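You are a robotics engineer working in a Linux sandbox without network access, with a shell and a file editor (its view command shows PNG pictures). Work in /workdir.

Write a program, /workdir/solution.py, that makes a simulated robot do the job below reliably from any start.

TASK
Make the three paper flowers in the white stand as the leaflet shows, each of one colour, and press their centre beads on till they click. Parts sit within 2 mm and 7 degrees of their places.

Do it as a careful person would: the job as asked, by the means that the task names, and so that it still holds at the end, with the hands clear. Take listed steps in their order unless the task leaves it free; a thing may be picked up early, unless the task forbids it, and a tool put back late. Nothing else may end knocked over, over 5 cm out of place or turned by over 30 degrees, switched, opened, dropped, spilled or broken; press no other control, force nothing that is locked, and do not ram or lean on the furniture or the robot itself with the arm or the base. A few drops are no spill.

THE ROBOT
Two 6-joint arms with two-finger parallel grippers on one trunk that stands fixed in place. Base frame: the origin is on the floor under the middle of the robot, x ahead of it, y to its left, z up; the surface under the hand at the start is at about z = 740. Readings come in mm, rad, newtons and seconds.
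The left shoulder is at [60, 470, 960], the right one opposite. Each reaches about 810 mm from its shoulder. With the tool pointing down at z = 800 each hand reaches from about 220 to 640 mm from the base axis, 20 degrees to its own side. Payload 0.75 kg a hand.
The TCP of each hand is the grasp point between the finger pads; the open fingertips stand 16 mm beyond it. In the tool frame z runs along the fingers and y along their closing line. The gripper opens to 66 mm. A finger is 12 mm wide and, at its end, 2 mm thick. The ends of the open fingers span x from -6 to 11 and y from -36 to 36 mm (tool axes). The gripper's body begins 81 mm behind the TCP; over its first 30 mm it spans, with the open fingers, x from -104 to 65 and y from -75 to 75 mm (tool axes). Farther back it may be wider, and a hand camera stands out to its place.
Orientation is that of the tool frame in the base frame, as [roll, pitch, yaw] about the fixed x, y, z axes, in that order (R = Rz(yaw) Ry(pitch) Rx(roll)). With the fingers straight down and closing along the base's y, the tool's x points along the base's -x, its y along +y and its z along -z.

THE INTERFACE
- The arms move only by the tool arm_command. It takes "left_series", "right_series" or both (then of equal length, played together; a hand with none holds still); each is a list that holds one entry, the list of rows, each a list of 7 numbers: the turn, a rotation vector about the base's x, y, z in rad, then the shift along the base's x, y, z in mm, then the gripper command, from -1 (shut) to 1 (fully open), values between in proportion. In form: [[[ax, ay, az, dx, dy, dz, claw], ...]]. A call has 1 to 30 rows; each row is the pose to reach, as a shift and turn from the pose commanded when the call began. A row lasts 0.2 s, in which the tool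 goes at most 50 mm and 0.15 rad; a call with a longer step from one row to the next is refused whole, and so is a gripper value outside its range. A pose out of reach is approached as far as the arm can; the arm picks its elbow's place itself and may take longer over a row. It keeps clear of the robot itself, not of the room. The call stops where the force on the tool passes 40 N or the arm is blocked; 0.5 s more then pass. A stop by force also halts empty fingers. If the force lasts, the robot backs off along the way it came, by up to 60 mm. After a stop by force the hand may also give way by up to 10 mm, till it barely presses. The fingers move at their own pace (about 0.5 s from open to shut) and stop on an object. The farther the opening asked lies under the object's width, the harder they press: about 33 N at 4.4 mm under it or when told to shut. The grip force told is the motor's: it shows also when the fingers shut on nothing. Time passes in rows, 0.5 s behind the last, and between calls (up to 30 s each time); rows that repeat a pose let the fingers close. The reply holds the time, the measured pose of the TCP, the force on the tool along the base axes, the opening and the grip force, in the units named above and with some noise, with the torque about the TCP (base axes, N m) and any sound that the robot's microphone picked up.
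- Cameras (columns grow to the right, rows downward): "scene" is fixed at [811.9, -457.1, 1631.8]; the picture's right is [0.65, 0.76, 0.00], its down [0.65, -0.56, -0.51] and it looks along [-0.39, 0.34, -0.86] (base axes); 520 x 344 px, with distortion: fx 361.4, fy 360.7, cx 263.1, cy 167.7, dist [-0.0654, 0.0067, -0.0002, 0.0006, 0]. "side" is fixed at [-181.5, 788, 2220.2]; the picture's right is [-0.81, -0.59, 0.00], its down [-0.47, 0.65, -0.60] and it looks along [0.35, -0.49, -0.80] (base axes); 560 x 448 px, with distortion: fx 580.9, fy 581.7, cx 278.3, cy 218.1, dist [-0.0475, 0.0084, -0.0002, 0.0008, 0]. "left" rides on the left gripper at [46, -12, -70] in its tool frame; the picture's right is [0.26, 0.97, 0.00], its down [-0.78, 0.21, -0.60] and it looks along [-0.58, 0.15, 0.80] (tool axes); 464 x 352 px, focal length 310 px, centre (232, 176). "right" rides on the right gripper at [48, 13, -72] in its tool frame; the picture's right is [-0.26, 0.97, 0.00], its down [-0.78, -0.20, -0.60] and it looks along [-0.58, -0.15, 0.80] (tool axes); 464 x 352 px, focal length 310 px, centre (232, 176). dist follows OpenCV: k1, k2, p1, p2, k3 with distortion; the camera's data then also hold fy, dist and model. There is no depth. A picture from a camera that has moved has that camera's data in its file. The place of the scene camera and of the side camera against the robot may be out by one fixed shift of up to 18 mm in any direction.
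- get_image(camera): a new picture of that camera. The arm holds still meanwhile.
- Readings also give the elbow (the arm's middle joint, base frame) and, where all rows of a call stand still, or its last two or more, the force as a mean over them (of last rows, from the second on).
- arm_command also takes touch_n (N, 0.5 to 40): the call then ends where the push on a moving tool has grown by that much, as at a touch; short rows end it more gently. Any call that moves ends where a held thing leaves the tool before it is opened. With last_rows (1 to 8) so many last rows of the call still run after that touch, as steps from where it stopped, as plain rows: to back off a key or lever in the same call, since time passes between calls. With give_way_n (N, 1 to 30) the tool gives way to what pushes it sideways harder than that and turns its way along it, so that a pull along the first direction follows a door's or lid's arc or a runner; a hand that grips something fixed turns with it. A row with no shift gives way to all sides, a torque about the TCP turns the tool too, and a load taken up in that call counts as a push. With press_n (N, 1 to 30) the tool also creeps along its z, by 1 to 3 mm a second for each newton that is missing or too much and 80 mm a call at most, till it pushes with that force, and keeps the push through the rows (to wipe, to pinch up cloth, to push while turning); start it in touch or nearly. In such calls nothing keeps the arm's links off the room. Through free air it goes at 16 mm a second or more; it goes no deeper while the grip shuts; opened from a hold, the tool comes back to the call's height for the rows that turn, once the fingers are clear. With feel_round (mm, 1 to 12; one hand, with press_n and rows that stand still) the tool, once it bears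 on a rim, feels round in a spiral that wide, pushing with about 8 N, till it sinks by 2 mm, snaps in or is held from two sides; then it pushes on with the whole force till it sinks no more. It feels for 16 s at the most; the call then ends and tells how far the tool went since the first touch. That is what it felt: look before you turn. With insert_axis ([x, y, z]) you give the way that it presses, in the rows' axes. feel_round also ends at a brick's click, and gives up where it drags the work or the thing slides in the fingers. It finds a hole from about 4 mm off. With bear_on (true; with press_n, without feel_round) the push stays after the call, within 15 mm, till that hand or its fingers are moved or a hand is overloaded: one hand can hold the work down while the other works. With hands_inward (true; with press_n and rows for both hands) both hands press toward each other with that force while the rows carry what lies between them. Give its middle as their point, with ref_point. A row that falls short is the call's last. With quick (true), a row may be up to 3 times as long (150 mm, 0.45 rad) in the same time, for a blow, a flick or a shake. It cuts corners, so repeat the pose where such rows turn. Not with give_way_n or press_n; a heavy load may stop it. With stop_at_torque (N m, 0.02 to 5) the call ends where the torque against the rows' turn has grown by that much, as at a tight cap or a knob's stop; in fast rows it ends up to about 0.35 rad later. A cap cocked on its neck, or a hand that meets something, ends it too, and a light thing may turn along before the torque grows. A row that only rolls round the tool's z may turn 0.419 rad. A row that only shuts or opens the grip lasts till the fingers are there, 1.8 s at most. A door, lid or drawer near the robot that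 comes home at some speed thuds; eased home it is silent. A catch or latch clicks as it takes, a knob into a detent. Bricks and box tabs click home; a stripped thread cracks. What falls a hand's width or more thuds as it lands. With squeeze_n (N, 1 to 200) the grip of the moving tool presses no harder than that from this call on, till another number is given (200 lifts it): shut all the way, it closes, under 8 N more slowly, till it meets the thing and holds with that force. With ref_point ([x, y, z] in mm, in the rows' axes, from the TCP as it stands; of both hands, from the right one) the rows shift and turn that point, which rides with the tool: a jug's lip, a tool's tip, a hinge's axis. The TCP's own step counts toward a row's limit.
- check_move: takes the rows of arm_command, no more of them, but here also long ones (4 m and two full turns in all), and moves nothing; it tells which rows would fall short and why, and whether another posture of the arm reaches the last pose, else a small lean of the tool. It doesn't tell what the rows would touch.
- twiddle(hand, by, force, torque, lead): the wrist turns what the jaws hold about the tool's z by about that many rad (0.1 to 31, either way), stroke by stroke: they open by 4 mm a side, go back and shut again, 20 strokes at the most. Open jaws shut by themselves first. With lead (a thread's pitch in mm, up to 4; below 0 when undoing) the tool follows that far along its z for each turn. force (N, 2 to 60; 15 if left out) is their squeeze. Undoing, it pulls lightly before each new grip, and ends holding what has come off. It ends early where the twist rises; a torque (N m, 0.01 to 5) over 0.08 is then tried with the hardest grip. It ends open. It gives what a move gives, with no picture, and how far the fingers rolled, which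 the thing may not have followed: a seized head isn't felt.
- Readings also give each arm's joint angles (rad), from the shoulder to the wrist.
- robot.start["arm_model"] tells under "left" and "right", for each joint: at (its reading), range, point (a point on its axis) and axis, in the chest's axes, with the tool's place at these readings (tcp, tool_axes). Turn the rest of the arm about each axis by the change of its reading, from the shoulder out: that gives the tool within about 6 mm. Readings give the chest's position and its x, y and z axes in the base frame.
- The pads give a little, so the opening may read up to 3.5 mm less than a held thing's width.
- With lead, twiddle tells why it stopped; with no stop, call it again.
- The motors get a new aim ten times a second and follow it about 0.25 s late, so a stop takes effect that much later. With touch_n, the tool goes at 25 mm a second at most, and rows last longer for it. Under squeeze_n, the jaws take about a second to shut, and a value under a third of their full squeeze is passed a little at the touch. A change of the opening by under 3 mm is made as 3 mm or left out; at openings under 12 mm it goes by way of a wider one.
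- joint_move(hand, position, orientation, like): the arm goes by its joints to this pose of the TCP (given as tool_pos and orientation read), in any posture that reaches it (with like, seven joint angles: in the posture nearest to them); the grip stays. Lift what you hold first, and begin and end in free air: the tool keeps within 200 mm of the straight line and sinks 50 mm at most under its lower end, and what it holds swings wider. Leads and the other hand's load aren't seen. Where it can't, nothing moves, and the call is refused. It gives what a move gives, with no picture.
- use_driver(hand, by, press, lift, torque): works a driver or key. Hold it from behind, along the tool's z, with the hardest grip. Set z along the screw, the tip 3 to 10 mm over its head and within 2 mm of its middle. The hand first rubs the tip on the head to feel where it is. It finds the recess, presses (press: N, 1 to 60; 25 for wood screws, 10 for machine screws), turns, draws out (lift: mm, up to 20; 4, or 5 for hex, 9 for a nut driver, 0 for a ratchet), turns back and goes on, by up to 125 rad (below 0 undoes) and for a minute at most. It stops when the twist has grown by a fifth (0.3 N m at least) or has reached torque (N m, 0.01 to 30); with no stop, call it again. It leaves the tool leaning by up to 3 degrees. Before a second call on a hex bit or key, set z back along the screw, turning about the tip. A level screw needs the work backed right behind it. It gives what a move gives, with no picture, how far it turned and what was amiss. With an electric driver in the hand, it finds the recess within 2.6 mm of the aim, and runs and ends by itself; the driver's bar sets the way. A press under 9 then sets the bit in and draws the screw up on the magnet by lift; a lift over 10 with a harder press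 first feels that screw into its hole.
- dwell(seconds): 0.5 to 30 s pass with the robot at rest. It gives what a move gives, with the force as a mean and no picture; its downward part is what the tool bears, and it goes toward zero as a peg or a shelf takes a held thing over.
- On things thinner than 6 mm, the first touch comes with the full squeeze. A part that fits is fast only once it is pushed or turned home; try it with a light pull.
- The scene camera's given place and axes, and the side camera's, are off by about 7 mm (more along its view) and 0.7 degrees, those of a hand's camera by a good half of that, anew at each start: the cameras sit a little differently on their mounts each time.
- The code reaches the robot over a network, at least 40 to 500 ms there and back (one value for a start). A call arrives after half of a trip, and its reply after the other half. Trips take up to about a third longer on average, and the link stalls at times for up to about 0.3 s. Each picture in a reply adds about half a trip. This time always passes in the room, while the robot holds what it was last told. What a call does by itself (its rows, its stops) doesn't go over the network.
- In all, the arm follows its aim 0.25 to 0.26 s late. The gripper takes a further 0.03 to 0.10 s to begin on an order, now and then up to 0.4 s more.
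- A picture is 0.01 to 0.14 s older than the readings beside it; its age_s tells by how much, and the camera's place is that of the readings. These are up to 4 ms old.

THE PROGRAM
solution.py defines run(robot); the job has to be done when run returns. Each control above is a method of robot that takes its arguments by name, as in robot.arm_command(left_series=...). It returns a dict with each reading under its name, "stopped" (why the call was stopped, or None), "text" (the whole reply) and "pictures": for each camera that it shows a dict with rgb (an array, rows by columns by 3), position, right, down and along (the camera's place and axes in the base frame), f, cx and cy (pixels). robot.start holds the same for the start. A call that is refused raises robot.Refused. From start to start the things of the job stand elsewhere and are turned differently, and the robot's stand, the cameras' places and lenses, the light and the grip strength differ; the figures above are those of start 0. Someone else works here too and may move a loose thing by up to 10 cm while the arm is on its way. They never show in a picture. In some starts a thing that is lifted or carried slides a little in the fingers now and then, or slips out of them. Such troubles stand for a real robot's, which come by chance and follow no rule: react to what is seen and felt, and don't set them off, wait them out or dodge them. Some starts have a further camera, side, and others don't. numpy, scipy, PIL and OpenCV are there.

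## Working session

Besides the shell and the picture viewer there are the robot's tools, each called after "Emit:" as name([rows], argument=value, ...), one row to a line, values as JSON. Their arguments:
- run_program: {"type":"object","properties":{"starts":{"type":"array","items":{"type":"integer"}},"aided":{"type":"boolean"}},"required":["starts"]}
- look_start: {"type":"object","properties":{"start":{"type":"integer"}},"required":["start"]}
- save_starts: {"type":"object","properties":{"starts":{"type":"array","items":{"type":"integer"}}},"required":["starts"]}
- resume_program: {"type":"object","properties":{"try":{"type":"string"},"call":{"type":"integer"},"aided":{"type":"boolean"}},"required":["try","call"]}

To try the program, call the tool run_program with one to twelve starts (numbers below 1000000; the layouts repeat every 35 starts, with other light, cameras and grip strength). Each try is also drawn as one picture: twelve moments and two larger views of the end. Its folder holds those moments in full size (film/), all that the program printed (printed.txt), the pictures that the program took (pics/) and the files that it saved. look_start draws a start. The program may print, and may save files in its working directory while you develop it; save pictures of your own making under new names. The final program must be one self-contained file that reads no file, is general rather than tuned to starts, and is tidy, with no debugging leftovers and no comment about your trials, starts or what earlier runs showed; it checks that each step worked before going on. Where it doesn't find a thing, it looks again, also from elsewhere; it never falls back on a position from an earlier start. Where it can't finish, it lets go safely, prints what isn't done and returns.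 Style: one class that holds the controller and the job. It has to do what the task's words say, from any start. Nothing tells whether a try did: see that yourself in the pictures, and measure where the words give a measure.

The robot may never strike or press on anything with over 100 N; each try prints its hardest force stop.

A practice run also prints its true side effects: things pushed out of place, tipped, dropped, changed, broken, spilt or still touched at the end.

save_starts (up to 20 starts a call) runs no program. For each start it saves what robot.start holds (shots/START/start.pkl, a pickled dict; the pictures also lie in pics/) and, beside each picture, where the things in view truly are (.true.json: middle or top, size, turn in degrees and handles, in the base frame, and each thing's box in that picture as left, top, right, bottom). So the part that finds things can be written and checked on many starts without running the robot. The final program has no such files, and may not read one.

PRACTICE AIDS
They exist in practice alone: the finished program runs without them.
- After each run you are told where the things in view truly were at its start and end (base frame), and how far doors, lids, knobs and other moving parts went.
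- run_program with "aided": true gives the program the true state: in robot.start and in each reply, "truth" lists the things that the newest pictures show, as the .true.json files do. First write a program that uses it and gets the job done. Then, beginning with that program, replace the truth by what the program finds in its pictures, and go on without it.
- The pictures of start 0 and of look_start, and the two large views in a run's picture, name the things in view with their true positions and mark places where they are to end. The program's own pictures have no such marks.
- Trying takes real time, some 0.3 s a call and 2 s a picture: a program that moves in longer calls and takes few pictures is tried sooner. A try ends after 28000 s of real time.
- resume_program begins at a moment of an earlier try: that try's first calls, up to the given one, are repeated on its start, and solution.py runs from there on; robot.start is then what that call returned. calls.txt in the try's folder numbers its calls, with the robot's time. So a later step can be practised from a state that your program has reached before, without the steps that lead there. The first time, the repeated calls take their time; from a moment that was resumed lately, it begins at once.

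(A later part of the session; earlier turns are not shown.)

View /workdir/view/a.png

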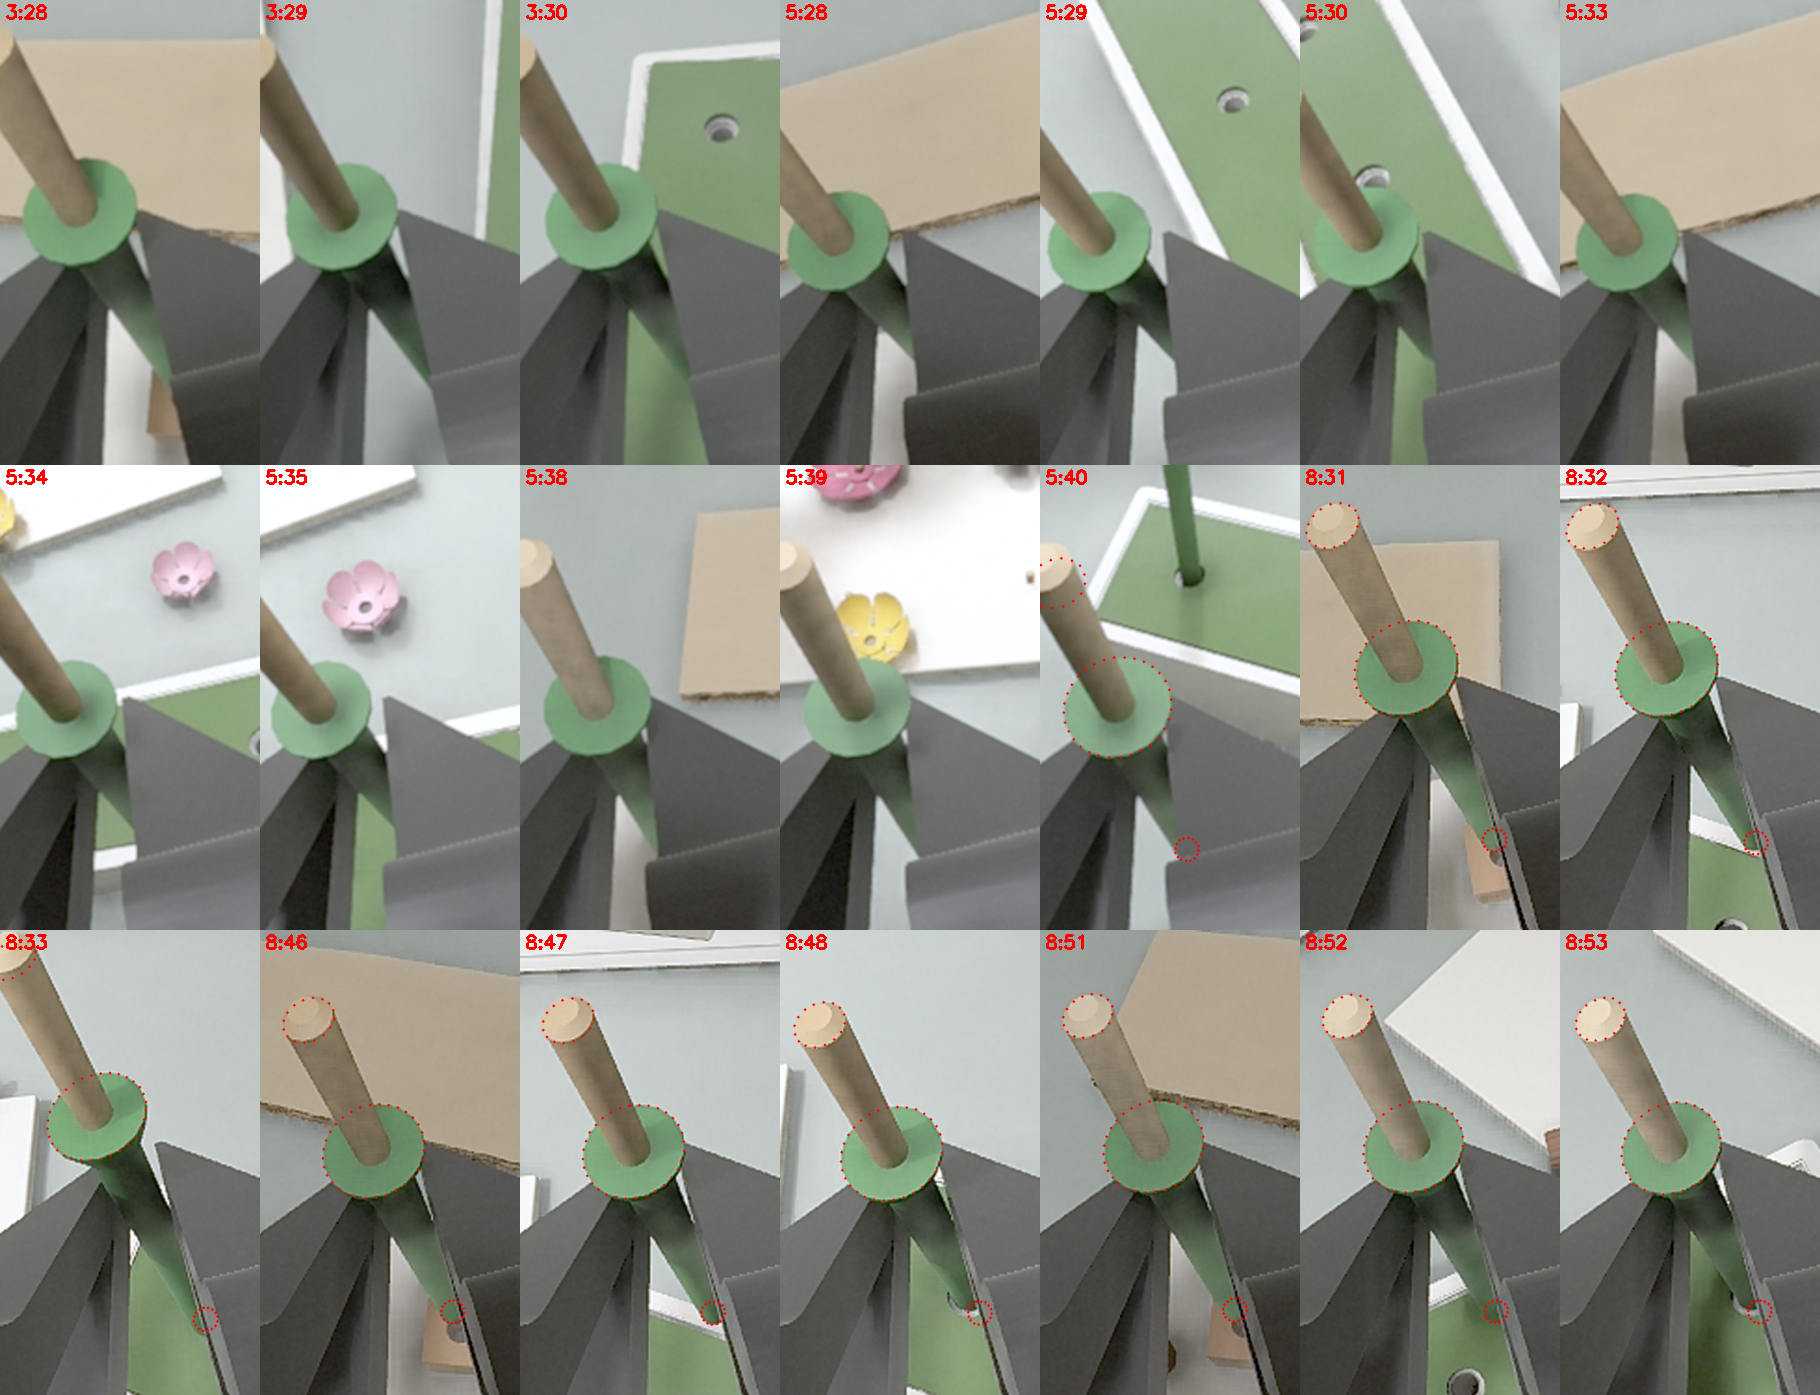

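```bash
cd /workdir && wc -l src/*.py dev/*.py && cat src/a_geometry.py src/b_shapes.py
```

```text
   177 src/a_geometry.py
   234 src/b_shapes.py
   214 src/c1_vision.py
   413 src/c2_find.py
    42 src/d_head.py
   148 src/e_calib.py
   209 src/f_move.py
   169 src/g_stock.py
   149 src/h_plan.py
   221 src/i_skills.py
   184 src/j_job.py
     4 src/z_run.py
    76 dev/base.py
    37 dev/base2.py
    32 dev/cal1.py
    44 dev/cal2.py
    44 dev/cal3.py
    12 dev/e1.py
    24 dev/e10.py
    26 dev/e11.py
    28 dev/e12.py
    22 dev/e13.py
    31 dev/e14.py
    28 dev/e15.py
    35 dev/e2.py
    26 dev/e3.py
    23 dev/e4.py
    14 dev/e5.py
    37 dev/e6.py
    17 dev/e7.py
     9 dev/e8.py
    26 dev/e9.py
    80 dev/fake.py
     2 dev/full.py
     7 dev/gl.py
    33 dev/kin.py
    16 dev/lay.py
     9 dev/lg.py
    13 dev/mont.py
    36 dev/off.py
    16 dev/plot.py
    65 dev/rec.py
    12 dev/rect.py
    44 dev/shape.py
     8 dev/show.py
    11 dev/sum.py
    26 dev/t1.py
    15 dev/t10.py
    15 dev/t11.py
    15 dev/t12.py
    11 dev/t13.py
    23 dev/t14.py
    14 dev/t15.py
    20 dev/t16.py
     5 dev/t17.py
    17 dev/t18.py
     8 dev/t19.py
    34 dev/t2.py
     6 dev/t20.py
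    15 dev/t21.py
    26 dev/t22.py
    20 dev/t23.py
    19 dev/t24.py
    40 dev/t25.py
    23 dev/t26.py
    13 dev/t27.py
    29 dev/t3.py
    10 dev/t30.py
     8 dev/t31.py
    12 dev/t32.py
     7 dev/t33.py
    15 dev/t4.py
    19 dev/t5.py
     9 dev/t6.py
    16 dev/t7.py
    13 dev/t8.py
    13 dev/t9.py
     8 dev/up.py
    72 dev/views.py
    71 dev/vis0.py
    18 dev/z1.py
    14 dev/z2.py
    16 dev/z3.py
    14 dev/z4.py
    20 dev/z5.py
  3856 total
"""Assembles the three paper flowers in their stand.

Lengths are in mm and angles in rad; a pose is a 4 x 4 matrix in the base frame.
"""
from collections import Counter
from itertools import chain
from types import SimpleNamespace as Record

import cv2
import numpy as np
from scipy.optimize import least_squares, linear_sum_assignment
from scipy.spatial import ConvexHull
from scipy.spatial.transform import Rotation

# ---------------------------------------------------------------- the robot

SIDES = ("left", "right")
MIRROR = {"left": 1.0, "right": -1.0}
SHOULDER = {side: np.array([60.0, 470.0 * MIRROR[side], 960.0]) for side in SIDES}
LINKS = np.array([305.85, 300.0, 199.75])
ELBOW_KINK = np.arctan2(59.55, 300)
TOOL_AXES = np.array([[0.0, 0.0, 1.0], [0.0, 1.0, 0.0], [-1.0, 0.0, 0.0]])
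UP = np.array([0.0, 0.0, 1.0])
OPEN = 66.0
TABLE_Z = 740.0
BOARD_Z = 748.0
# The joint angles that are used: short of the stops, of a straight elbow and of a straight wrist.
JOINT_LOW = np.array([-2.0, -2.4, 0.36, -2.0, 0.28, -2.98])
JOINT_HIGH = np.array([2.0, -0.175, 2.6, 2.0, 2.12, 2.98])
# How stiff the joints are, in N m a rad.
STIFFNESS = np.array([43.0, 265.0, 227.0, 10.0, 37.0, 10.0])


def rotation(axis, angle):
    """Rotation matrices about the x (0), y (1) or z (2) axis."""
    angle = np.asarray(angle, float)
    i, j = (axis + 1) % 3, (axis + 2) % 3
    matrix = np.zeros(angle.shape + (3, 3))
    matrix[..., axis, axis] = 1
    matrix[..., i, i] = matrix[..., j, j] = np.cos(angle)
    matrix[..., j, i] = np.sin(angle)
    matrix[..., i, j] = -np.sin(angle)
    return matrix


def turn(vector):
    return Rotation.from_rotvec(vector).as_matrix()


def turn_between(start, end):
    """The rotation vector that takes one pose's orientation to another's."""
    return Rotation.from_matrix(end[:3, :3] @ start[:3, :3].T).as_rotvec()


def frame(position=(0.0, 0.0, 0.0), axes=np.eye(3)):
    position, axes = np.asarray(position, float), np.asarray(axes, float)
    pose = np.zeros(np.broadcast_shapes(position.shape[:-1], axes.shape[:-2]) + (4, 4))
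    pose[..., :3, :3], pose[..., :3, 3], pose[..., 3, 3] = axes, position, 1
    return pose


def invert(pose):
    axes = np.swapaxes(pose[..., :3, :3], -1, -2)
    return frame(-(axes @ pose[..., :3, 3:])[..., 0], axes)


def apply(pose, points):
    points = np.asarray(points, float)
    if points.ndim == 1:
        return pose[..., :3, :3] @ points + pose[..., :3, 3]
    return points @ np.swapaxes(pose[..., :3, :3], -1, -2) + pose[..., None, :3, 3]


def shifted(pose, shift):
    return frame(pose[..., :3, 3] + shift, pose[..., :3, :3])


def length(vectors):
    return np.linalg.norm(vectors, axis=-1)


def unit(vectors):
    return vectors / length(vectors)[..., None]


def wrap(angle, period=2 * np.pi):
    return (angle + period / 2) % period - period / 2


def heading(vector):
    return np.arctan2(vector[..., 1], vector[..., 0])


def leaning(azimuth, tilt):
    """Tool axes with the fingers tilted toward the azimuth and the camera on their upper side."""
    return rotation(2, azimuth) @ rotation(1, -np.asarray(tilt)) @ np.diag([1.0, -1.0, -1.0])


def forward(side, joints, links=LINKS):
    """The tool's pose for waist, shoulder, elbow, forearm roll, wrist pitch and tool roll."""
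    q = np.moveaxis(np.asarray(joints, float), -1, 0)
    waist = rotation(2, q[0])
    upper, fore = waist @ rotation(1, q[1]), waist @ rotation(1, q[1] + q[2])
    axes = fore @ rotation(0, q[3]) @ rotation(1, q[4]) @ rotation(0, q[5]) @ TOOL_AXES
    reach = links[0] * upper[..., 0] + links[1] * fore[..., 0] + links[2] * axes[..., 2]
    return frame(SHOULDER[side] + reach, axes)


def inverse(side, pose, links=LINKS):
    """Joint angles for a pose; one that is out of reach gives a straight elbow."""
    wrist = pose[..., :3, 3] - links[2] * pose[..., :3, 2] - SHOULDER[side]
    cosine = (length(wrist) ** 2 - links[0] ** 2 - links[1] ** 2) / (2 * links[0] * links[1])
    bend = np.arccos(np.clip(cosine, -1, 1))
    rise = (np.arctan2(wrist[..., 2], length(wrist[..., :2]))
            + np.arctan2(links[1] * np.sin(bend), links[0] + links[1] * np.cos(bend)))
    fore = rotation(2, heading(wrist)) @ rotation(1, bend - rise)
    m = np.swapaxes(fore, -1, -2) @ pose[..., :3, :3] @ TOOL_AXES.T
    return np.stack([heading(wrist), -rise, bend, np.arctan2(m[..., 1, 0], -m[..., 2, 0]),
                     np.arccos(np.clip(m[..., 0, 0], -1, 1)), np.arctan2(m[..., 0, 1], m[..., 0, 2])], -1)


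def joint_readings(side, q):
    """The robot's own seven joint readings for the six angles used here."""
    sign = -MIRROR[side]
    return [float(a) for a in (sign * q[0], q[1] + np.pi / 2 - ELBOW_KINK, 0, q[2] + ELBOW_KINK,
                               sign * q[3], q[4], sign * q[5])]


def jacobian(side, joints):
    """How the tool's place (3) and orientation (3) change with each joint."""
    here, nudged = forward(side, joints), forward(side, joints + 1e-5 * np.eye(6))
    turns = Rotation.from_matrix(nudged[:, :3, :3] @ here[:3, :3].T).as_rotvec()
    return np.c_[nudged[:, :3, 3] - here[:3, 3], turns].T / 1e-5


def read_joints(reply, side):
    """The six joint angles, with their coarse steps filled in from the tool's finer position."""
    a, sign = reply[side + "_joint angles"], -MIRROR[side]
    joints = np.array([sign * a[0], a[1] - np.pi / 2 + ELBOW_KINK, a[3] - ELBOW_KINK, sign * a[4], a[5], sign * a[6]])
    gap = reply[side + "_tool_pos"] - forward(side, joints)[:3, 3]
    return joints + np.linalg.pinv(jacobian(side, joints)[:3], 1e-3) @ gap


def strain(joints, slack=0.0):
    """Grows as a posture nears the end of what the arm does well; infinite beyond it and the slack."""
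    spare = np.minimum(joints - JOINT_LOW, JOINT_HIGH - joints) + slack
    cost = np.exp(-np.maximum(spare, 0) / [0.1, 0.04, 0.15, 0.5, 0.15, 0.05]).sum(-1)
    return np.where(spare.min(-1) > 0, cost, np.inf)


def within_reach(side, pose, reach=585.0):
    """The pose, drawn back toward the shoulder till the wrist is within a reach of it."""
    wrist = pose[:3, 3] - LINKS[2] * pose[:3, 2] - SHOULDER[side]
    excess = length(wrist[:2]) - np.sqrt(reach ** 2 - wrist[2] ** 2)
    return shifted(pose, -max(excess, 0) * unit(wrist * [1, 1, 0]))


def joint_loads(side, joints):
    """By how much the arm's weight makes each joint lead its command, and how much friction can add or take."""
    fore = LINKS[1] * np.cos(joints[1] + joints[2])
    wrist = fore + LINKS[0] * np.cos(joints[1])
    sag = [0, 0.0366 * wrist, 0.0247 * fore, 0, 0, 0] - jacobian(side, joints)[2] * [0, 0.0052, 0.0106, 0.032, 0.0233, 0]
    return sag / 1000, np.array([4.5, 2.7 + 0.0208 * wrist, 8.2, 2.0, 2.1, 4.8]) / 1000


def after_friction(joints, commands, band, seconds):
    """Where joints with dry friction come to rest under new commands: the mean and the variance.

    A joint sticks, and only creeps, while its lead over the command is within the band.
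    """
    middle, half = band.mean(0), (band[1] - band[0]) / 2
    pull = joints - commands - middle
    slips = 0.5 + 0.5 * np.tanh((np.abs(pull) - 1.2 * half) / (0.05 * half + 0.0014))
    stuck, slid = pull * np.exp(-seconds / 20), np.sign(pull) * half * np.exp(-max(seconds - 1.2, 0) / 20)
    scatter = np.array([1.1, 1.5, 2.2, 1.0, 1.2, 1.5]) / 1000
    return (commands + middle + stuck + slips * (slid - stuck),
            slips * scatter ** 2 + slips * (1 - slips) * (slid - stuck) ** 2)

# ---------------------------------------------------------------- the parts

# Each colour's hue (degrees) and least strength in the plane of log(red / green) and log(blue / green).
TINTS = {"purple": (66, 0.17), "pink": (24, 0.16), "yellow": (-78, 0.31), "green": (-125, 0.25),
         "wood": (-48, 0.2), "brown": (-39, 0.22)}
COLOURS = ("pink", "yellow", "purple")
SIXTH = np.pi / 3
STAND_Z = 787.0
CARD_Z = 756.0
BOARD_HALF = (140.0, 125.0)
STAND_HALF = (105.0, 34.0)
PEGS = (((-88, 0, 88), (-82, 0, 82)), ((-44, 26, 96), (0,)))
PITCH = 70.0
RECESS = 3.0
STEM = 126.0
SHOULDER_Z = 100.0
BLOCK = 22.0


def ring(radius, height, x=0.0, count=24):
    angles = np.arange(count) * 2 * np.pi / count
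    return np.stack([x + radius * np.cos(angles), radius * np.sin(angles), np.full(count, float(height))], 1)


def rings(*profile):
    return np.concatenate([ring(radius, height) for radius, height in profile])


def box_corners(xs, ys, zs):
    return np.array([(x, y, z) for x in xs for y in ys for z in zs], float)


def balls(points, radius):
    return np.c_[points, np.full(len(points), float(radius))]


def make_shape(solids, sheets=(), holes=(), **facts):
    """A silhouette model: convex solids, thin sheets (polygons) and holes (pairs of rings).

    Its balls (x, y, z, radius), given among the facts, stand for it as an obstacle.
    """
    pieces = [*solids, *sheets, *(rim for hole in holes for rim in hole)]
    points = np.concatenate(pieces)
    low, high = points.min(0), points.max(0)
    return Record(points=points, hull=points[ConvexHull(points).vertices], cuts=np.cumsum([len(piece) for piece in pieces])[:-1],
                  solids=len(solids), sheets=len(sheets), centre=(low + high) / 2, size=float((high - low).max()), **facts)


def petal_shape(radii, half_angles, heights, hub):
    """Six petals, the first along x, round a hub with a hole."""
    sheets = []
    for k in range(6):
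        angles = k * SIXTH + np.outer(half_angles, np.linspace(-1, 1, 5))
        grid = np.stack([radii[:, None] * np.cos(angles), radii[:, None] * np.sin(angles),
                         np.broadcast_to(heights[:, None], angles.shape)], -1)
        sheets += [np.concatenate([inner, outer[::-1]]) for inner, outer in zip(grid, grid[1:])]
    body = np.r_[balls(ring(radii[-1] - 2, heights[-1] - 2, count=30), 2),
                 balls(ring(radii[4] - 2, heights[4] - 1, count=18), 2), balls(ring(4, 3, count=3), 3)]
    return make_shape([rings((7, 0), (7, hub))], sheets, [(ring(2.95, 0), ring(2.95, hub))],
                      radius=radii[-1], height=max(heights[-1], hub), hub=hub, balls=body)


def cup_shape(radius, height, foot, curve, slit, corner, bluntness, bulge):
    t = np.array([0, .2, .4, .58, .7, .8, .88, .94, .98, 1])
    radii = 6.5 + (radius - 6.5) * (t + bulge * t * (1 - t))
    gap = np.interp(t, [0, corner], [slit, slit / 4])
    rounding = np.sqrt(np.clip(1 - np.clip((t - corner) / (1 - corner), 0, 1) ** bluntness, 0, 1))
    return petal_shape(radii, (SIXTH / 2 - gap / 2 / radii) * rounding, foot + (height - foot) * t ** curve, 5.0)


def collar_shape():
    t = np.array([0, .15, .3, .5, .65, .78, .87, .94, .98, 1])
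    along = 6.5 + 20.5 * t
    across = 6.62 * np.clip(np.sin(np.pi * (0.07 + 0.93 * t)), 0, 1) ** 0.47
    return petal_shape(np.hypot(along, across), np.arctan2(across, along), 6 + 1.8 * t ** 2, 7.8)


def bead_shape(radius=7.5, waist=11.0, height=18.5):
    dome = [(radius * np.cos(a), waist + (height - waist) * np.sin(a)) for a in np.linspace(0, 1.45, 7)]
    return make_shape([rings((radius - 0.2, 0), (radius, 0.4), *dome)], radius=radius, height=height,
                      balls=balls(box_corners([0], [0], [6.5, 11.5]), 8))


def stem_shape():
    """The green stalk; its wooden pin counts as an obstacle only."""
    solids = [rings((3.1, 0), (3.5, 0.5), (3.5, 92)), rings((3.5, 92), (7, SHOULDER_Z - 0.5), (7, SHOULDER_Z))]
    body = np.r_[balls(box_corners([0], [0], np.arange(3, STEM, 6)), 3.7), [[0, 0, SHOULDER_Z - 3, 7]]]
    return make_shape(solids, radius=3.5, height=STEM, balls=body)


def card_shape():
    holes = [(ring(5.5, 0, x), ring(5.5, 3, x)) for x in (-PITCH, 0, PITCH)]
    return make_shape([box_corners((-98, 98), (-27, 27), (0, 3))], holes=holes, radius=27.0, height=3.0,
                      balls=balls(box_corners(np.linspace(-95, 95, 25), np.linspace(-24, 24, 5), [0]), 3.5))


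def stand_shape():
    """The stand, with its origin in the middle of its top."""
    xs, ys, zs = np.linspace(-101, 101, 26), np.linspace(-30, 30, 9), (-4, -16, -28, -40)
    body = np.r_[box_corners(xs, ys[[0, -1]], zs), box_corners(xs[[0, -1]], ys[1:-1], zs), box_corners(xs[1:-1:2], ys[2:-2:2], [-4])]
    return make_shape([box_corners((-105, 105), (-34, 34), (-1, 0))], balls=balls(body, 4.5))


SHAPES = {
    "stand": stand_shape(),
    "card": card_shape(),
    "stem": stem_shape(),
    "bead": bead_shape(),
    "collar": collar_shape(),
    "large": cup_shape(28.0, 13, 2.08, 2.04, 2.0, 0.48, 4.07, 0.60),
    "middle": cup_shape(21.5, 13, 1.77, 2.01, 1.1, 0.51, 3.47, 0.55),
    "small": cup_shape(15.5, 12, 2.45, 2.34, 1.0, 0.58, 3.51, 0.47),
}
CUPS = ("large", "middle", "small")


def as_balls(kind, pose):
    body = SHAPES[kind].balls
    return np.c_[apply(pose, body[:, :3]), body[:, 3]]


def finger_shape(opening, roots=True):
    """Both fingers in the tool frame: a wedge each, and the block that it grows from."""
    pieces = [np.r_[box_corners((-1.4, 8.7), (0, 0.2), (16,)), box_corners((-18.9, 18.7), (4.5, 22.1), (-34,))]]
    if roots:
        pieces.append(np.r_[box_corners((-15, 20), (7, 37), (-32,)), box_corners((-15, 29), (7, 37), (-52,))])
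    return make_shape([(piece + [0, opening / 2, 0]) * [1, sign, 1] for piece in pieces for sign in (1, -1)])


# The hand behind the fingers, as boxes (x from, x to, half width, z from, z to): slides, camera, bracket, wrist.
HAND_BOXES = ((-32, 32, 75, -115, -78), (20, 68, 36, -115, -60), (-106, -20, 26, -142, -88), (-45, 45, 50, -245, -111))


def hand_gap(points, opening):
    """At least how far points, given in the tool frame, lie from the hand."""
    x, y, z = points[..., 0], np.abs(points[..., 1]), points[..., 2]
    back, out = 16 - z, y - opening / 2
    gap = np.max([-back, back - 52, 0.98 * (x - 8.7 - 0.2 * back), 0.94 * (-1.4 - 0.35 * back - x),
                  -out, 0.92 * (out - 2 - 0.41 * back)], 0)
    for x0, x1, half, z0, z1 in ((-19, 29, opening / 2 + 37, -80, -32), *HAND_BOXES):
        beyond = np.maximum([np.maximum(x0 - x, x - x1), y - half, np.maximum(z0 - z, z - z1)], 0)
        gap = np.minimum(gap, np.sqrt((beyond ** 2).sum(0)))
    return gap


def hand_corners(opening):
    boxes = ((-19, 29, opening / 2 + 37, -80, -32), *HAND_BOXES)
    return np.concatenate([box_corners((x0, x1), (-half, half), (z0, z1)) for x0, x1, half, z0, z1 in boxes])


def finger_ends(opening):
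    """Corners of the two fingertips and of the fingers a little way up."""
    corners = np.r_[box_corners((-1.4, 8.7), (0, 2), (16,)), box_corners((-4.9, 10.7), (0, 6), (6,))] + [0, opening / 2, 0]
    return np.r_[corners, corners * [1, -1, 1]]


def pinch_point(tilt, depth):
    """The middle of the fingers' faces at a height above their lowest corner, in the frame of the tilted tool."""
    outline = np.array([[-18.9, 0, -34], [-1.4, 0, 16], [8.7, 0, 16], [18.7, 0, -34], [-18.9, 0, -34]])
    heights = outline @ leaning(0, tilt)[2]
    heights -= heights.min() + depth
    return np.mean([a + (b - a) * ha / (ha - hb)
                    for a, b, ha, hb in zip(outline, outline[1:], heights, heights[1:]) if ha * hb < 0], 0)


def pinches(places, spins, tilts, depths, lie=np.eye(4)):
    """Tool poses in the frame of a part that lies a certain way, each with a cost.

    Places (x and z), spins and tilts (degrees), and depths (of the fingertips under the place) map to costs.
    """
    return [(invert(lie) @ frame([x, 0, z], leaning(np.radians(spin), np.radians(tilt)))
             @ frame(-pinch_point(np.radians(tilt), depth)), places[x, z] + spins[spin] + tilts[tilt] + depths[depth])
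            for x, z in places for spin in spins for tilt in tilts for depth in depths]


def petal_pinches(height, spins, depths):
    """Grasps across a cup or collar: the usual ones, and some with the very fingertips for a part that leans."""
    tilts = {30: 0, 23: 0.15, 34: 0.1, 38: 0.25, 15: 0.6, 43: 0.6, 50: 1.2, 5: 1.5, 60: 2.5, -10: 3}
    return pinches({(0, height): 0}, spins, tilts, depths) + [
        (frame(height * UP, leaning(np.radians(spin), np.radians(tilt))) @ frame([-3.6, 0, -11.5]), spins[spin] + 2 + abs(tilt - 40) / 30)
        for spin in spins for tilt in (-40, -25, 45, 55, 65, 75, 85, 95)]


def grasp_table(width, gape, squeeze, turns, upright, lying=()):
    """The ways to hold a part, which looks the same so many times in a full turn."""
    poses, costs = map(np.array, zip(*upright, *lying))
    return Record(width=width, gape=gape, squeeze=squeeze, poses=poses, costs=costs,
                  lying=np.arange(len(costs)) >= len(upright),
                  symmetry=frame(axes=rotation(2, np.arange(turns) * 2 * np.pi / turns)))


ON_SIDE = frame(axes=rotation(1, np.pi / 2))
SIDE_TILTS = {-50: 0.3, -42: 0.1, -33: 0, -22: 0, 0: 0, 20: 0, 32: 0, 42: 0.1, 50: 0.4}
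GRASPS = {
    "card": grasp_table(54, OPEN, 6, 2, pinches(
        {(x, 1.5): (x / 40) ** 2 for x in (0, 25, -25, 50, -50, 75, -75)}, {0: 0},
        {20: 0, 10: 0.1, 30: 0.1, 0: 0.4, 38: 0.5, 45: 1.2, -15: 1, -30: 1.5, -42: 2}, {4: 0, 0.8: 4})),
    "stem": grasp_table(7, 36, 6, 24, pinches({(0, 73): 0}, {0: 0}, {55: 0, 48: 0.3, 62: 0.4}, {5: 0}),
                        pinches({(72, 0): 0}, {0: 0, 180: 0}, SIDE_TILTS, {4.3: 0}, ON_SIDE)),
    "bead": grasp_table(15, 30, 15, 24,
                        pinches({(0, 10): 0}, {0: 0}, {30: 0, 22: 0.2, 38: 0.2, 12: 0.7, 45: 0.8, 53: 2.0}, {4: 0}),
                        pinches({(8, 0): 0, (10, 0): 0.4}, {0: 0, 180: 0}, SIDE_TILTS, {4.5: 0}, ON_SIDE)),
    "collar": grasp_table(54, OPEN, 5, 6, petal_pinches(7.3, {30: 0}, {4.5: 0, 3: 1})),
    **{kind: grasp_table(2 * SHAPES[kind].radius, min(2 * SHAPES[kind].radius + 14, OPEN), 5, 6,
                         petal_pinches(SHAPES[kind].height - 1, {30: 0, 0: 0.1, 15: 1, 45: 1}, {7: 0, 4: 0.7}))
       for kind in CUPS},
}

# The parts of a flower in the leaflet's order: height over the stem's foot, turn from the stand's row,
# and how far over that height the part is let go.
STACK = {"stem": (0.0, 0.0, 0.0), "collar": (100.0, SIXTH / 2, 3.0), "large": (107.8, 0.0, 4.0),
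         "middle": (110.8, SIXTH / 2, 7.0), "small": (113.8, 0.0, 7.5), "bead": (116.8, 0.0, 0.0)}
# Each flower's colour, its place along the stand's row, which runs to the robot's left, and its hole's depth.
FLOWERS = (("pink", PITCH, 39.0), ("purple", -PITCH, 39.0), ("yellow", 0.0, 21.0))
ROUND = ("stem", "bead")
NAMES = {"card": "card", "stem": "stem", "collar": "collar", "bead": "bead", **{kind: kind + " cup" for kind in CUPS}}
# How deep a stem is led into its hole, how far over the table a part is let go, and the cost of one more grasp.
ENTRY = 14.0
DROP = 1.5
RELAY = 5.0
TRIES_PER_GRASP = 2
# The share of a part's outline that may disagree with a close picture.
FAIR_MISS = {"card": 0.15, "stem": 0.3, "bead": 0.25, "collar": 0.18, **dict.fromkeys(CUPS, 0.15)}


def side_axes(kind, direction):
    """The axes of a stem or bead that lies on its side, with its top toward a direction."""
    return rotation(2, direction) @ rotation(1, np.pi / 2 - 0.035 * (kind == "stem"))


def leans_at(kind, rest):
    """The leans from which a part falls into a rest."""
    return np.radians([0] if rest[2, 2] < 0.5 or kind in ("card", "stem") else [0, -12, 12, -23, 23] + [-38, 38] * (kind != "bead"))
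```

```bash
cd /workdir && cat src/c1_vision.py
```

```text
# ---------------------------------------------------------------- seeing

def blur(image, sigma):
    return cv2.GaussianBlur(np.asarray(image, np.float32), (0, 0), sigma)


def grow(mask, pixels):
    """Widens a mask by so many pixels, or narrows it if that is below zero."""
    disc = cv2.getStructuringElement(cv2.MORPH_ELLIPSE, (2 * abs(pixels) + 1,) * 2)
    return (cv2.dilate if pixels > 0 else cv2.erode)(mask.astype(np.uint8), disc) > 0


def white_of(pictures):
    """The colour of the brightest neutral things in some pictures, where they aren't overexposed."""
    pixels = np.concatenate([cv2.blur(rgb.astype(np.float32), (5, 5))[~grow(rgb.max(2) > 250, 3)] for rgb in pictures])
    floor = pixels.min(1)
    return np.median(pixels[floor >= np.percentile(floor, 95)], 0)


def colour_mask(shot, colour):
    """Pixels of one hue, whatever their brightness."""
    if colour not in shot.masks:
        smooth = blur(shot.image, 0.8) + 0.015
        red, blue = np.log(smooth[..., 0] / smooth[..., 1]), np.log(smooth[..., 2] / smooth[..., 1])
        hue, least = np.radians(TINTS[colour][0]), TINTS[colour][1]
        strength = red * np.cos(hue) + blue * np.sin(hue)
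        stray = np.abs(blue * np.cos(hue) - red * np.sin(hue))
        shot.masks[colour] = ((strength > least) & (stray < 0.04 + 0.24 * strength)
                              & (smooth.max(2) > 0.08) & shot.clear)
    return shot.masks[colour]


def blobs(mask, least):
    """The mask's connected patches, each as an array of (column, row)."""
    count, labels = cv2.connectedComponents(grow(grow(mask, 1), -1).astype(np.uint8))
    sizes = np.bincount(labels.ravel(), minlength=count)
    return [np.argwhere(labels == k)[:, ::-1].astype(float) for k in range(1, count) if sizes[k] >= least]


def project(shot, points):
    local = apply(invert(shot.pose), points)
    return local[..., :2] / np.maximum(local[..., 2:], 5.0) * shot.focal + shot.centre


def rays(shot, pixels):
    flat = (np.asarray(pixels, float) - shot.centre) / shot.focal
    return np.concatenate([flat, np.ones_like(flat[..., :1])], -1) @ shot.pose[:3, :3].T


def on_level(shot, pixels, height):
    """Where the pixels' rays meet a level plane."""
    eye, ways = shot.pose[:3, 3], rays(shot, pixels)
    return eye + ways * ((height - eye[2]) / np.minimum(ways[..., 2], -0.05))[..., None]


def scale_at(shot, point):
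    """Pixels a millimetre at a point."""
    return shot.focal / max(apply(invert(shot.pose), point)[2], 5.0)


def window(shot, points, margin):
    """The part of the picture round some points, as left, top, right, bottom."""
    pixels, size = project(shot, points), shot.image.shape[1::-1]
    low = np.clip(pixels.min(0) - margin, 0, size).astype(int)
    return (*low, *np.clip(pixels.max(0) + margin + 1, 0, size).astype(int))


def crop(image, box):
    return image[box[1]:box[3], box[0]:box[2]]


def render(shot, shape, pose, box, sigma=1.0):
    """How much of each pixel in the box the shape covers."""
    size, fine = (box[2] - box[0], box[3] - box[1]), 3
    pixels = ((project(shot, apply(pose, shape.points)) - box[:2] + 0.5) * fine - 0.5) * 16
    pieces = np.split(np.round(pixels).astype(np.int32), shape.cuts)
    canvas = np.zeros((size[1] * fine, size[0] * fine), np.uint8)
    for piece in pieces[:shape.solids]:
        cv2.fillConvexPoly(canvas, cv2.convexHull(piece), 255, 8, 4)
    for piece in pieces[shape.solids:shape.solids + shape.sheets]:
        cv2.fillPoly(canvas, [piece], 255, 8, 4)
    rims = pieces[shape.solids + shape.sheets:]
    for pair in zip(rims[::2], rims[1::2]):
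        area, common = cv2.intersectConvexConvex(*(cv2.convexHull(rim.astype(np.float32)) for rim in pair))
        if area > 0:
            cv2.fillConvexPoly(canvas, np.round(common).astype(np.int32), 0, 8, 4)
    return blur(cv2.resize(canvas, size, interpolation=cv2.INTER_AREA), sigma) / 255


def unmix(image, model, clear):
    """Each pixel's share of the thing's colour against the colour beside it, and how sure that is."""
    def local_colour(where):
        weight = (where & clear).astype(np.float32)
        return blur(image * weight[..., None], 2.5) / (blur(weight, 2.5)[..., None] + 1e-6), blur(weight, 2.5) > 0.01

    (inner, has_inner), (outer, has_outer) = local_colour(model > 0.88), local_colour(model < 0.06)
    ii, io, oo = (inner * inner).sum(2), (inner * outer).sum(2), (outer * outer).sum(2)
    pi, po = (image * inner).sum(2), (image * outer).sum(2)
    slack = 2e-3 * ii * oo / (ii + oo + 1e-6) + 1e-5
    ii, io, oo, pi, po = ii + slack, io + slack, oo + slack, pi + slack, po + slack
    own, other = np.maximum(pi * oo - po * io, 0), np.maximum(po * ii - pi * io, 0)
    contrast = (ii * oo - io * io) / np.maximum(ii, oo)
    return own / (own + other + 1e-12), contrast / (contrast + 0.03 ** 2) * (has_inner & has_outer & clear)


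def fit(shape, colours, pose, shots, trust=(30.0, 30.0, 0.6, 1.0), stages=(3.0, 1.5, 0, 0)):
    """Moves a shape till its outline matches the pictures.

    A stage above zero matches the colour masks blurred by so many pixels, a zero the fine edges.
    Trust is the expected error of the given pose: place and height (mm), tilt and spin (rad).
    Returns the pose and the share of the outline's area that still disagrees.
    """
    first, miss = pose, 9.0
    stiffness = np.diag(1 / np.repeat(trust, (2, 1, 2, 1)) ** 2)

    def moved(start, step):
        axes = start[:3, :3] @ turn(step[3:])
        return frame(apply(start, shape.centre) + step[:3] - axes @ shape.centre, axes)

    for stage in stages:
        sigma, views = max(stage, 1.0), []
        for shot in shots:
            box = window(shot, apply(pose, shape.points), 6 + 3 * stage)
            if min(box[2] - box[0], box[3] - box[1]) < 10:
                continue
            clear = crop(shot.clear, box)
            mask = crop(np.any([colour_mask(shot, colour) for colour in colours], 0), box)
            if stage:
                seen, weight = blur(mask, sigma) / (blur(clear, sigma) + 1e-6), clear.astype(np.float32)
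            else:
                seen, weight = unmix(crop(shot.image, box), render(shot, shape, pose, box), clear)
            views.append((shot, box, seen, weight, mask))
        if not views:
            return pose, 9.0
        pixel = sigma / scale_at(views[0][0], apply(pose, shape.centre))
        probes = np.diag([0.6 * pixel] * 3 + [2.5 * pixel / shape.size] * 3)
        for _ in range(4 if stage else 2):
            gone = np.r_[apply(pose, shape.centre) - apply(first, shape.centre),
                         first[:3, :3].T @ turn_between(first, pose)]
            normal, pull = stiffness.copy(), -stiffness @ gone
            for shot, box, seen, weight, _ in views:
                error = seen - render(shot, shape, pose, box, sigma)
                slopes = np.array([(render(shot, shape, moved(pose, probe), box, sigma)
                                    - render(shot, shape, moved(pose, -probe), box, sigma)).ravel() / (2 * probe.sum())
                                   for probe in probes])
                weighted = slopes * (4 * sigma * weight / (1 + (error / 0.4) ** 2)).ravel()
                normal += weighted @ slopes.T
                pull += weighted @ error.ravel()
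            step = np.linalg.solve(normal, pull)
            step /= max(1.0, length(step[3:]) / 0.3)
            pose = moved(pose, step)
            if (np.abs(step) < 0.3 * probes.diagonal()).all():
                break
    wrong = total = 0.0
    for shot, box, _, _, mask in views:
        model, clear = render(shot, shape, pose, box), crop(shot.clear, box)
        near = grow(model > 0.5, 4) & clear
        wrong += np.clip(np.abs(blur(mask, 1.0) - model) * 2 - 0.5, 0, 1)[near].sum()
        total += model[clear].sum()
    return pose, wrong / total if total > 20 else 9.0


def refit(kind, colour, pose, shots, reach=3.0):
    """Fits a part near its known pose; it keeps its height and tilt unless the pictures clearly tell otherwise."""
    shape, spin = SHAPES[kind], 1e-4 if kind in ROUND else 0.2
    free, free_miss = fit(shape, [colour], pose, shots, (reach, 3, 0.15, spin), (reach + 1, 2, 0, 0))
    start = frame([*apply(free, shape.centre)[:2], apply(pose, shape.centre)[2]], pose[:3, :3]) @ frame(-shape.centre)
    start = start @ frame(axes=rotation(2, (pose[:3, :3].T @ turn_between(pose, free))[2]))
    kept, kept_miss = fit(shape, [colour], start, shots, (2, 1e-3, 1e-4, spin), (1.5, 0, 0))
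    changed = abs((apply(free, shape.centre) - apply(kept, shape.centre))[2]) > 2.5 or free[:3, 2] @ pose[:3, 2] < 0.996
    return (free, free_miss) if changed and free_miss < kept_miss - 0.01 else (kept, kept_miss)


def petal_guesses(shot, colour):
    """Flat-lying cups or collars that could explain the patches of one colour."""
    guesses = []
    for pixels in blobs(colour_mask(shot, colour), 60):
        spots = on_level(shot, pixels, BOARD_Z + 6)
        middle = spots.mean(0)
        offsets = (spots - middle)[:, :2]
        radii = length(offsets)
        reach = np.percentile(radii, 97) * 1.03
        if not 10 < reach < 38:
            continue
        outer = radii > 0.75 * reach
        spin = np.angle((radii[outer] ** 4 * np.exp(6j * heading(offsets[outer]))).sum()) / 6
        kinds = ["collar"] if colour == "green" else sorted(CUPS, key=lambda k: abs(np.log(SHAPES[k].radius / reach)))
        guesses.append((kinds[0], frame(middle - 6 * UP, rotation(2, spin))))
    return guesses


def sample(image, pixels, outside=0):
    """The image's values at the pixels."""
    columns, rows = np.moveaxis(np.round(np.clip(pixels, -9, 9999)).astype(int), -1, 0)
    inside = (columns >= 0) & (columns < image.shape[1]) & (rows >= 0) & (rows < image.shape[0])
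    values = image[np.where(inside, rows, 0), np.where(inside, columns, 0)]
    values[~inside] = outside
    return values


def shown(shot, shape, pose):
    """The share of a shape that is in the picture and not behind a finger."""
    return sample(shot.clear, project(shot, apply(pose, shape.points))).mean()


def without(shot, *bodies):
    """The same picture with the convex hulls of some sets of points left out."""
    hidden = np.zeros(shot.clear.shape, np.uint8)
    for points in bodies:
        if apply(invert(shot.pose), points)[:, 2].max() > 5:
            cv2.fillConvexPoly(hidden, cv2.convexHull(np.round(project(shot, points)).astype(np.int32)), 1)
    clear = shot.clear & (hidden == 0)
    return Record(**{**vars(shot), "clear": clear, "masks": {name: mask & clear for name, mask in shot.masks.items()}})
```

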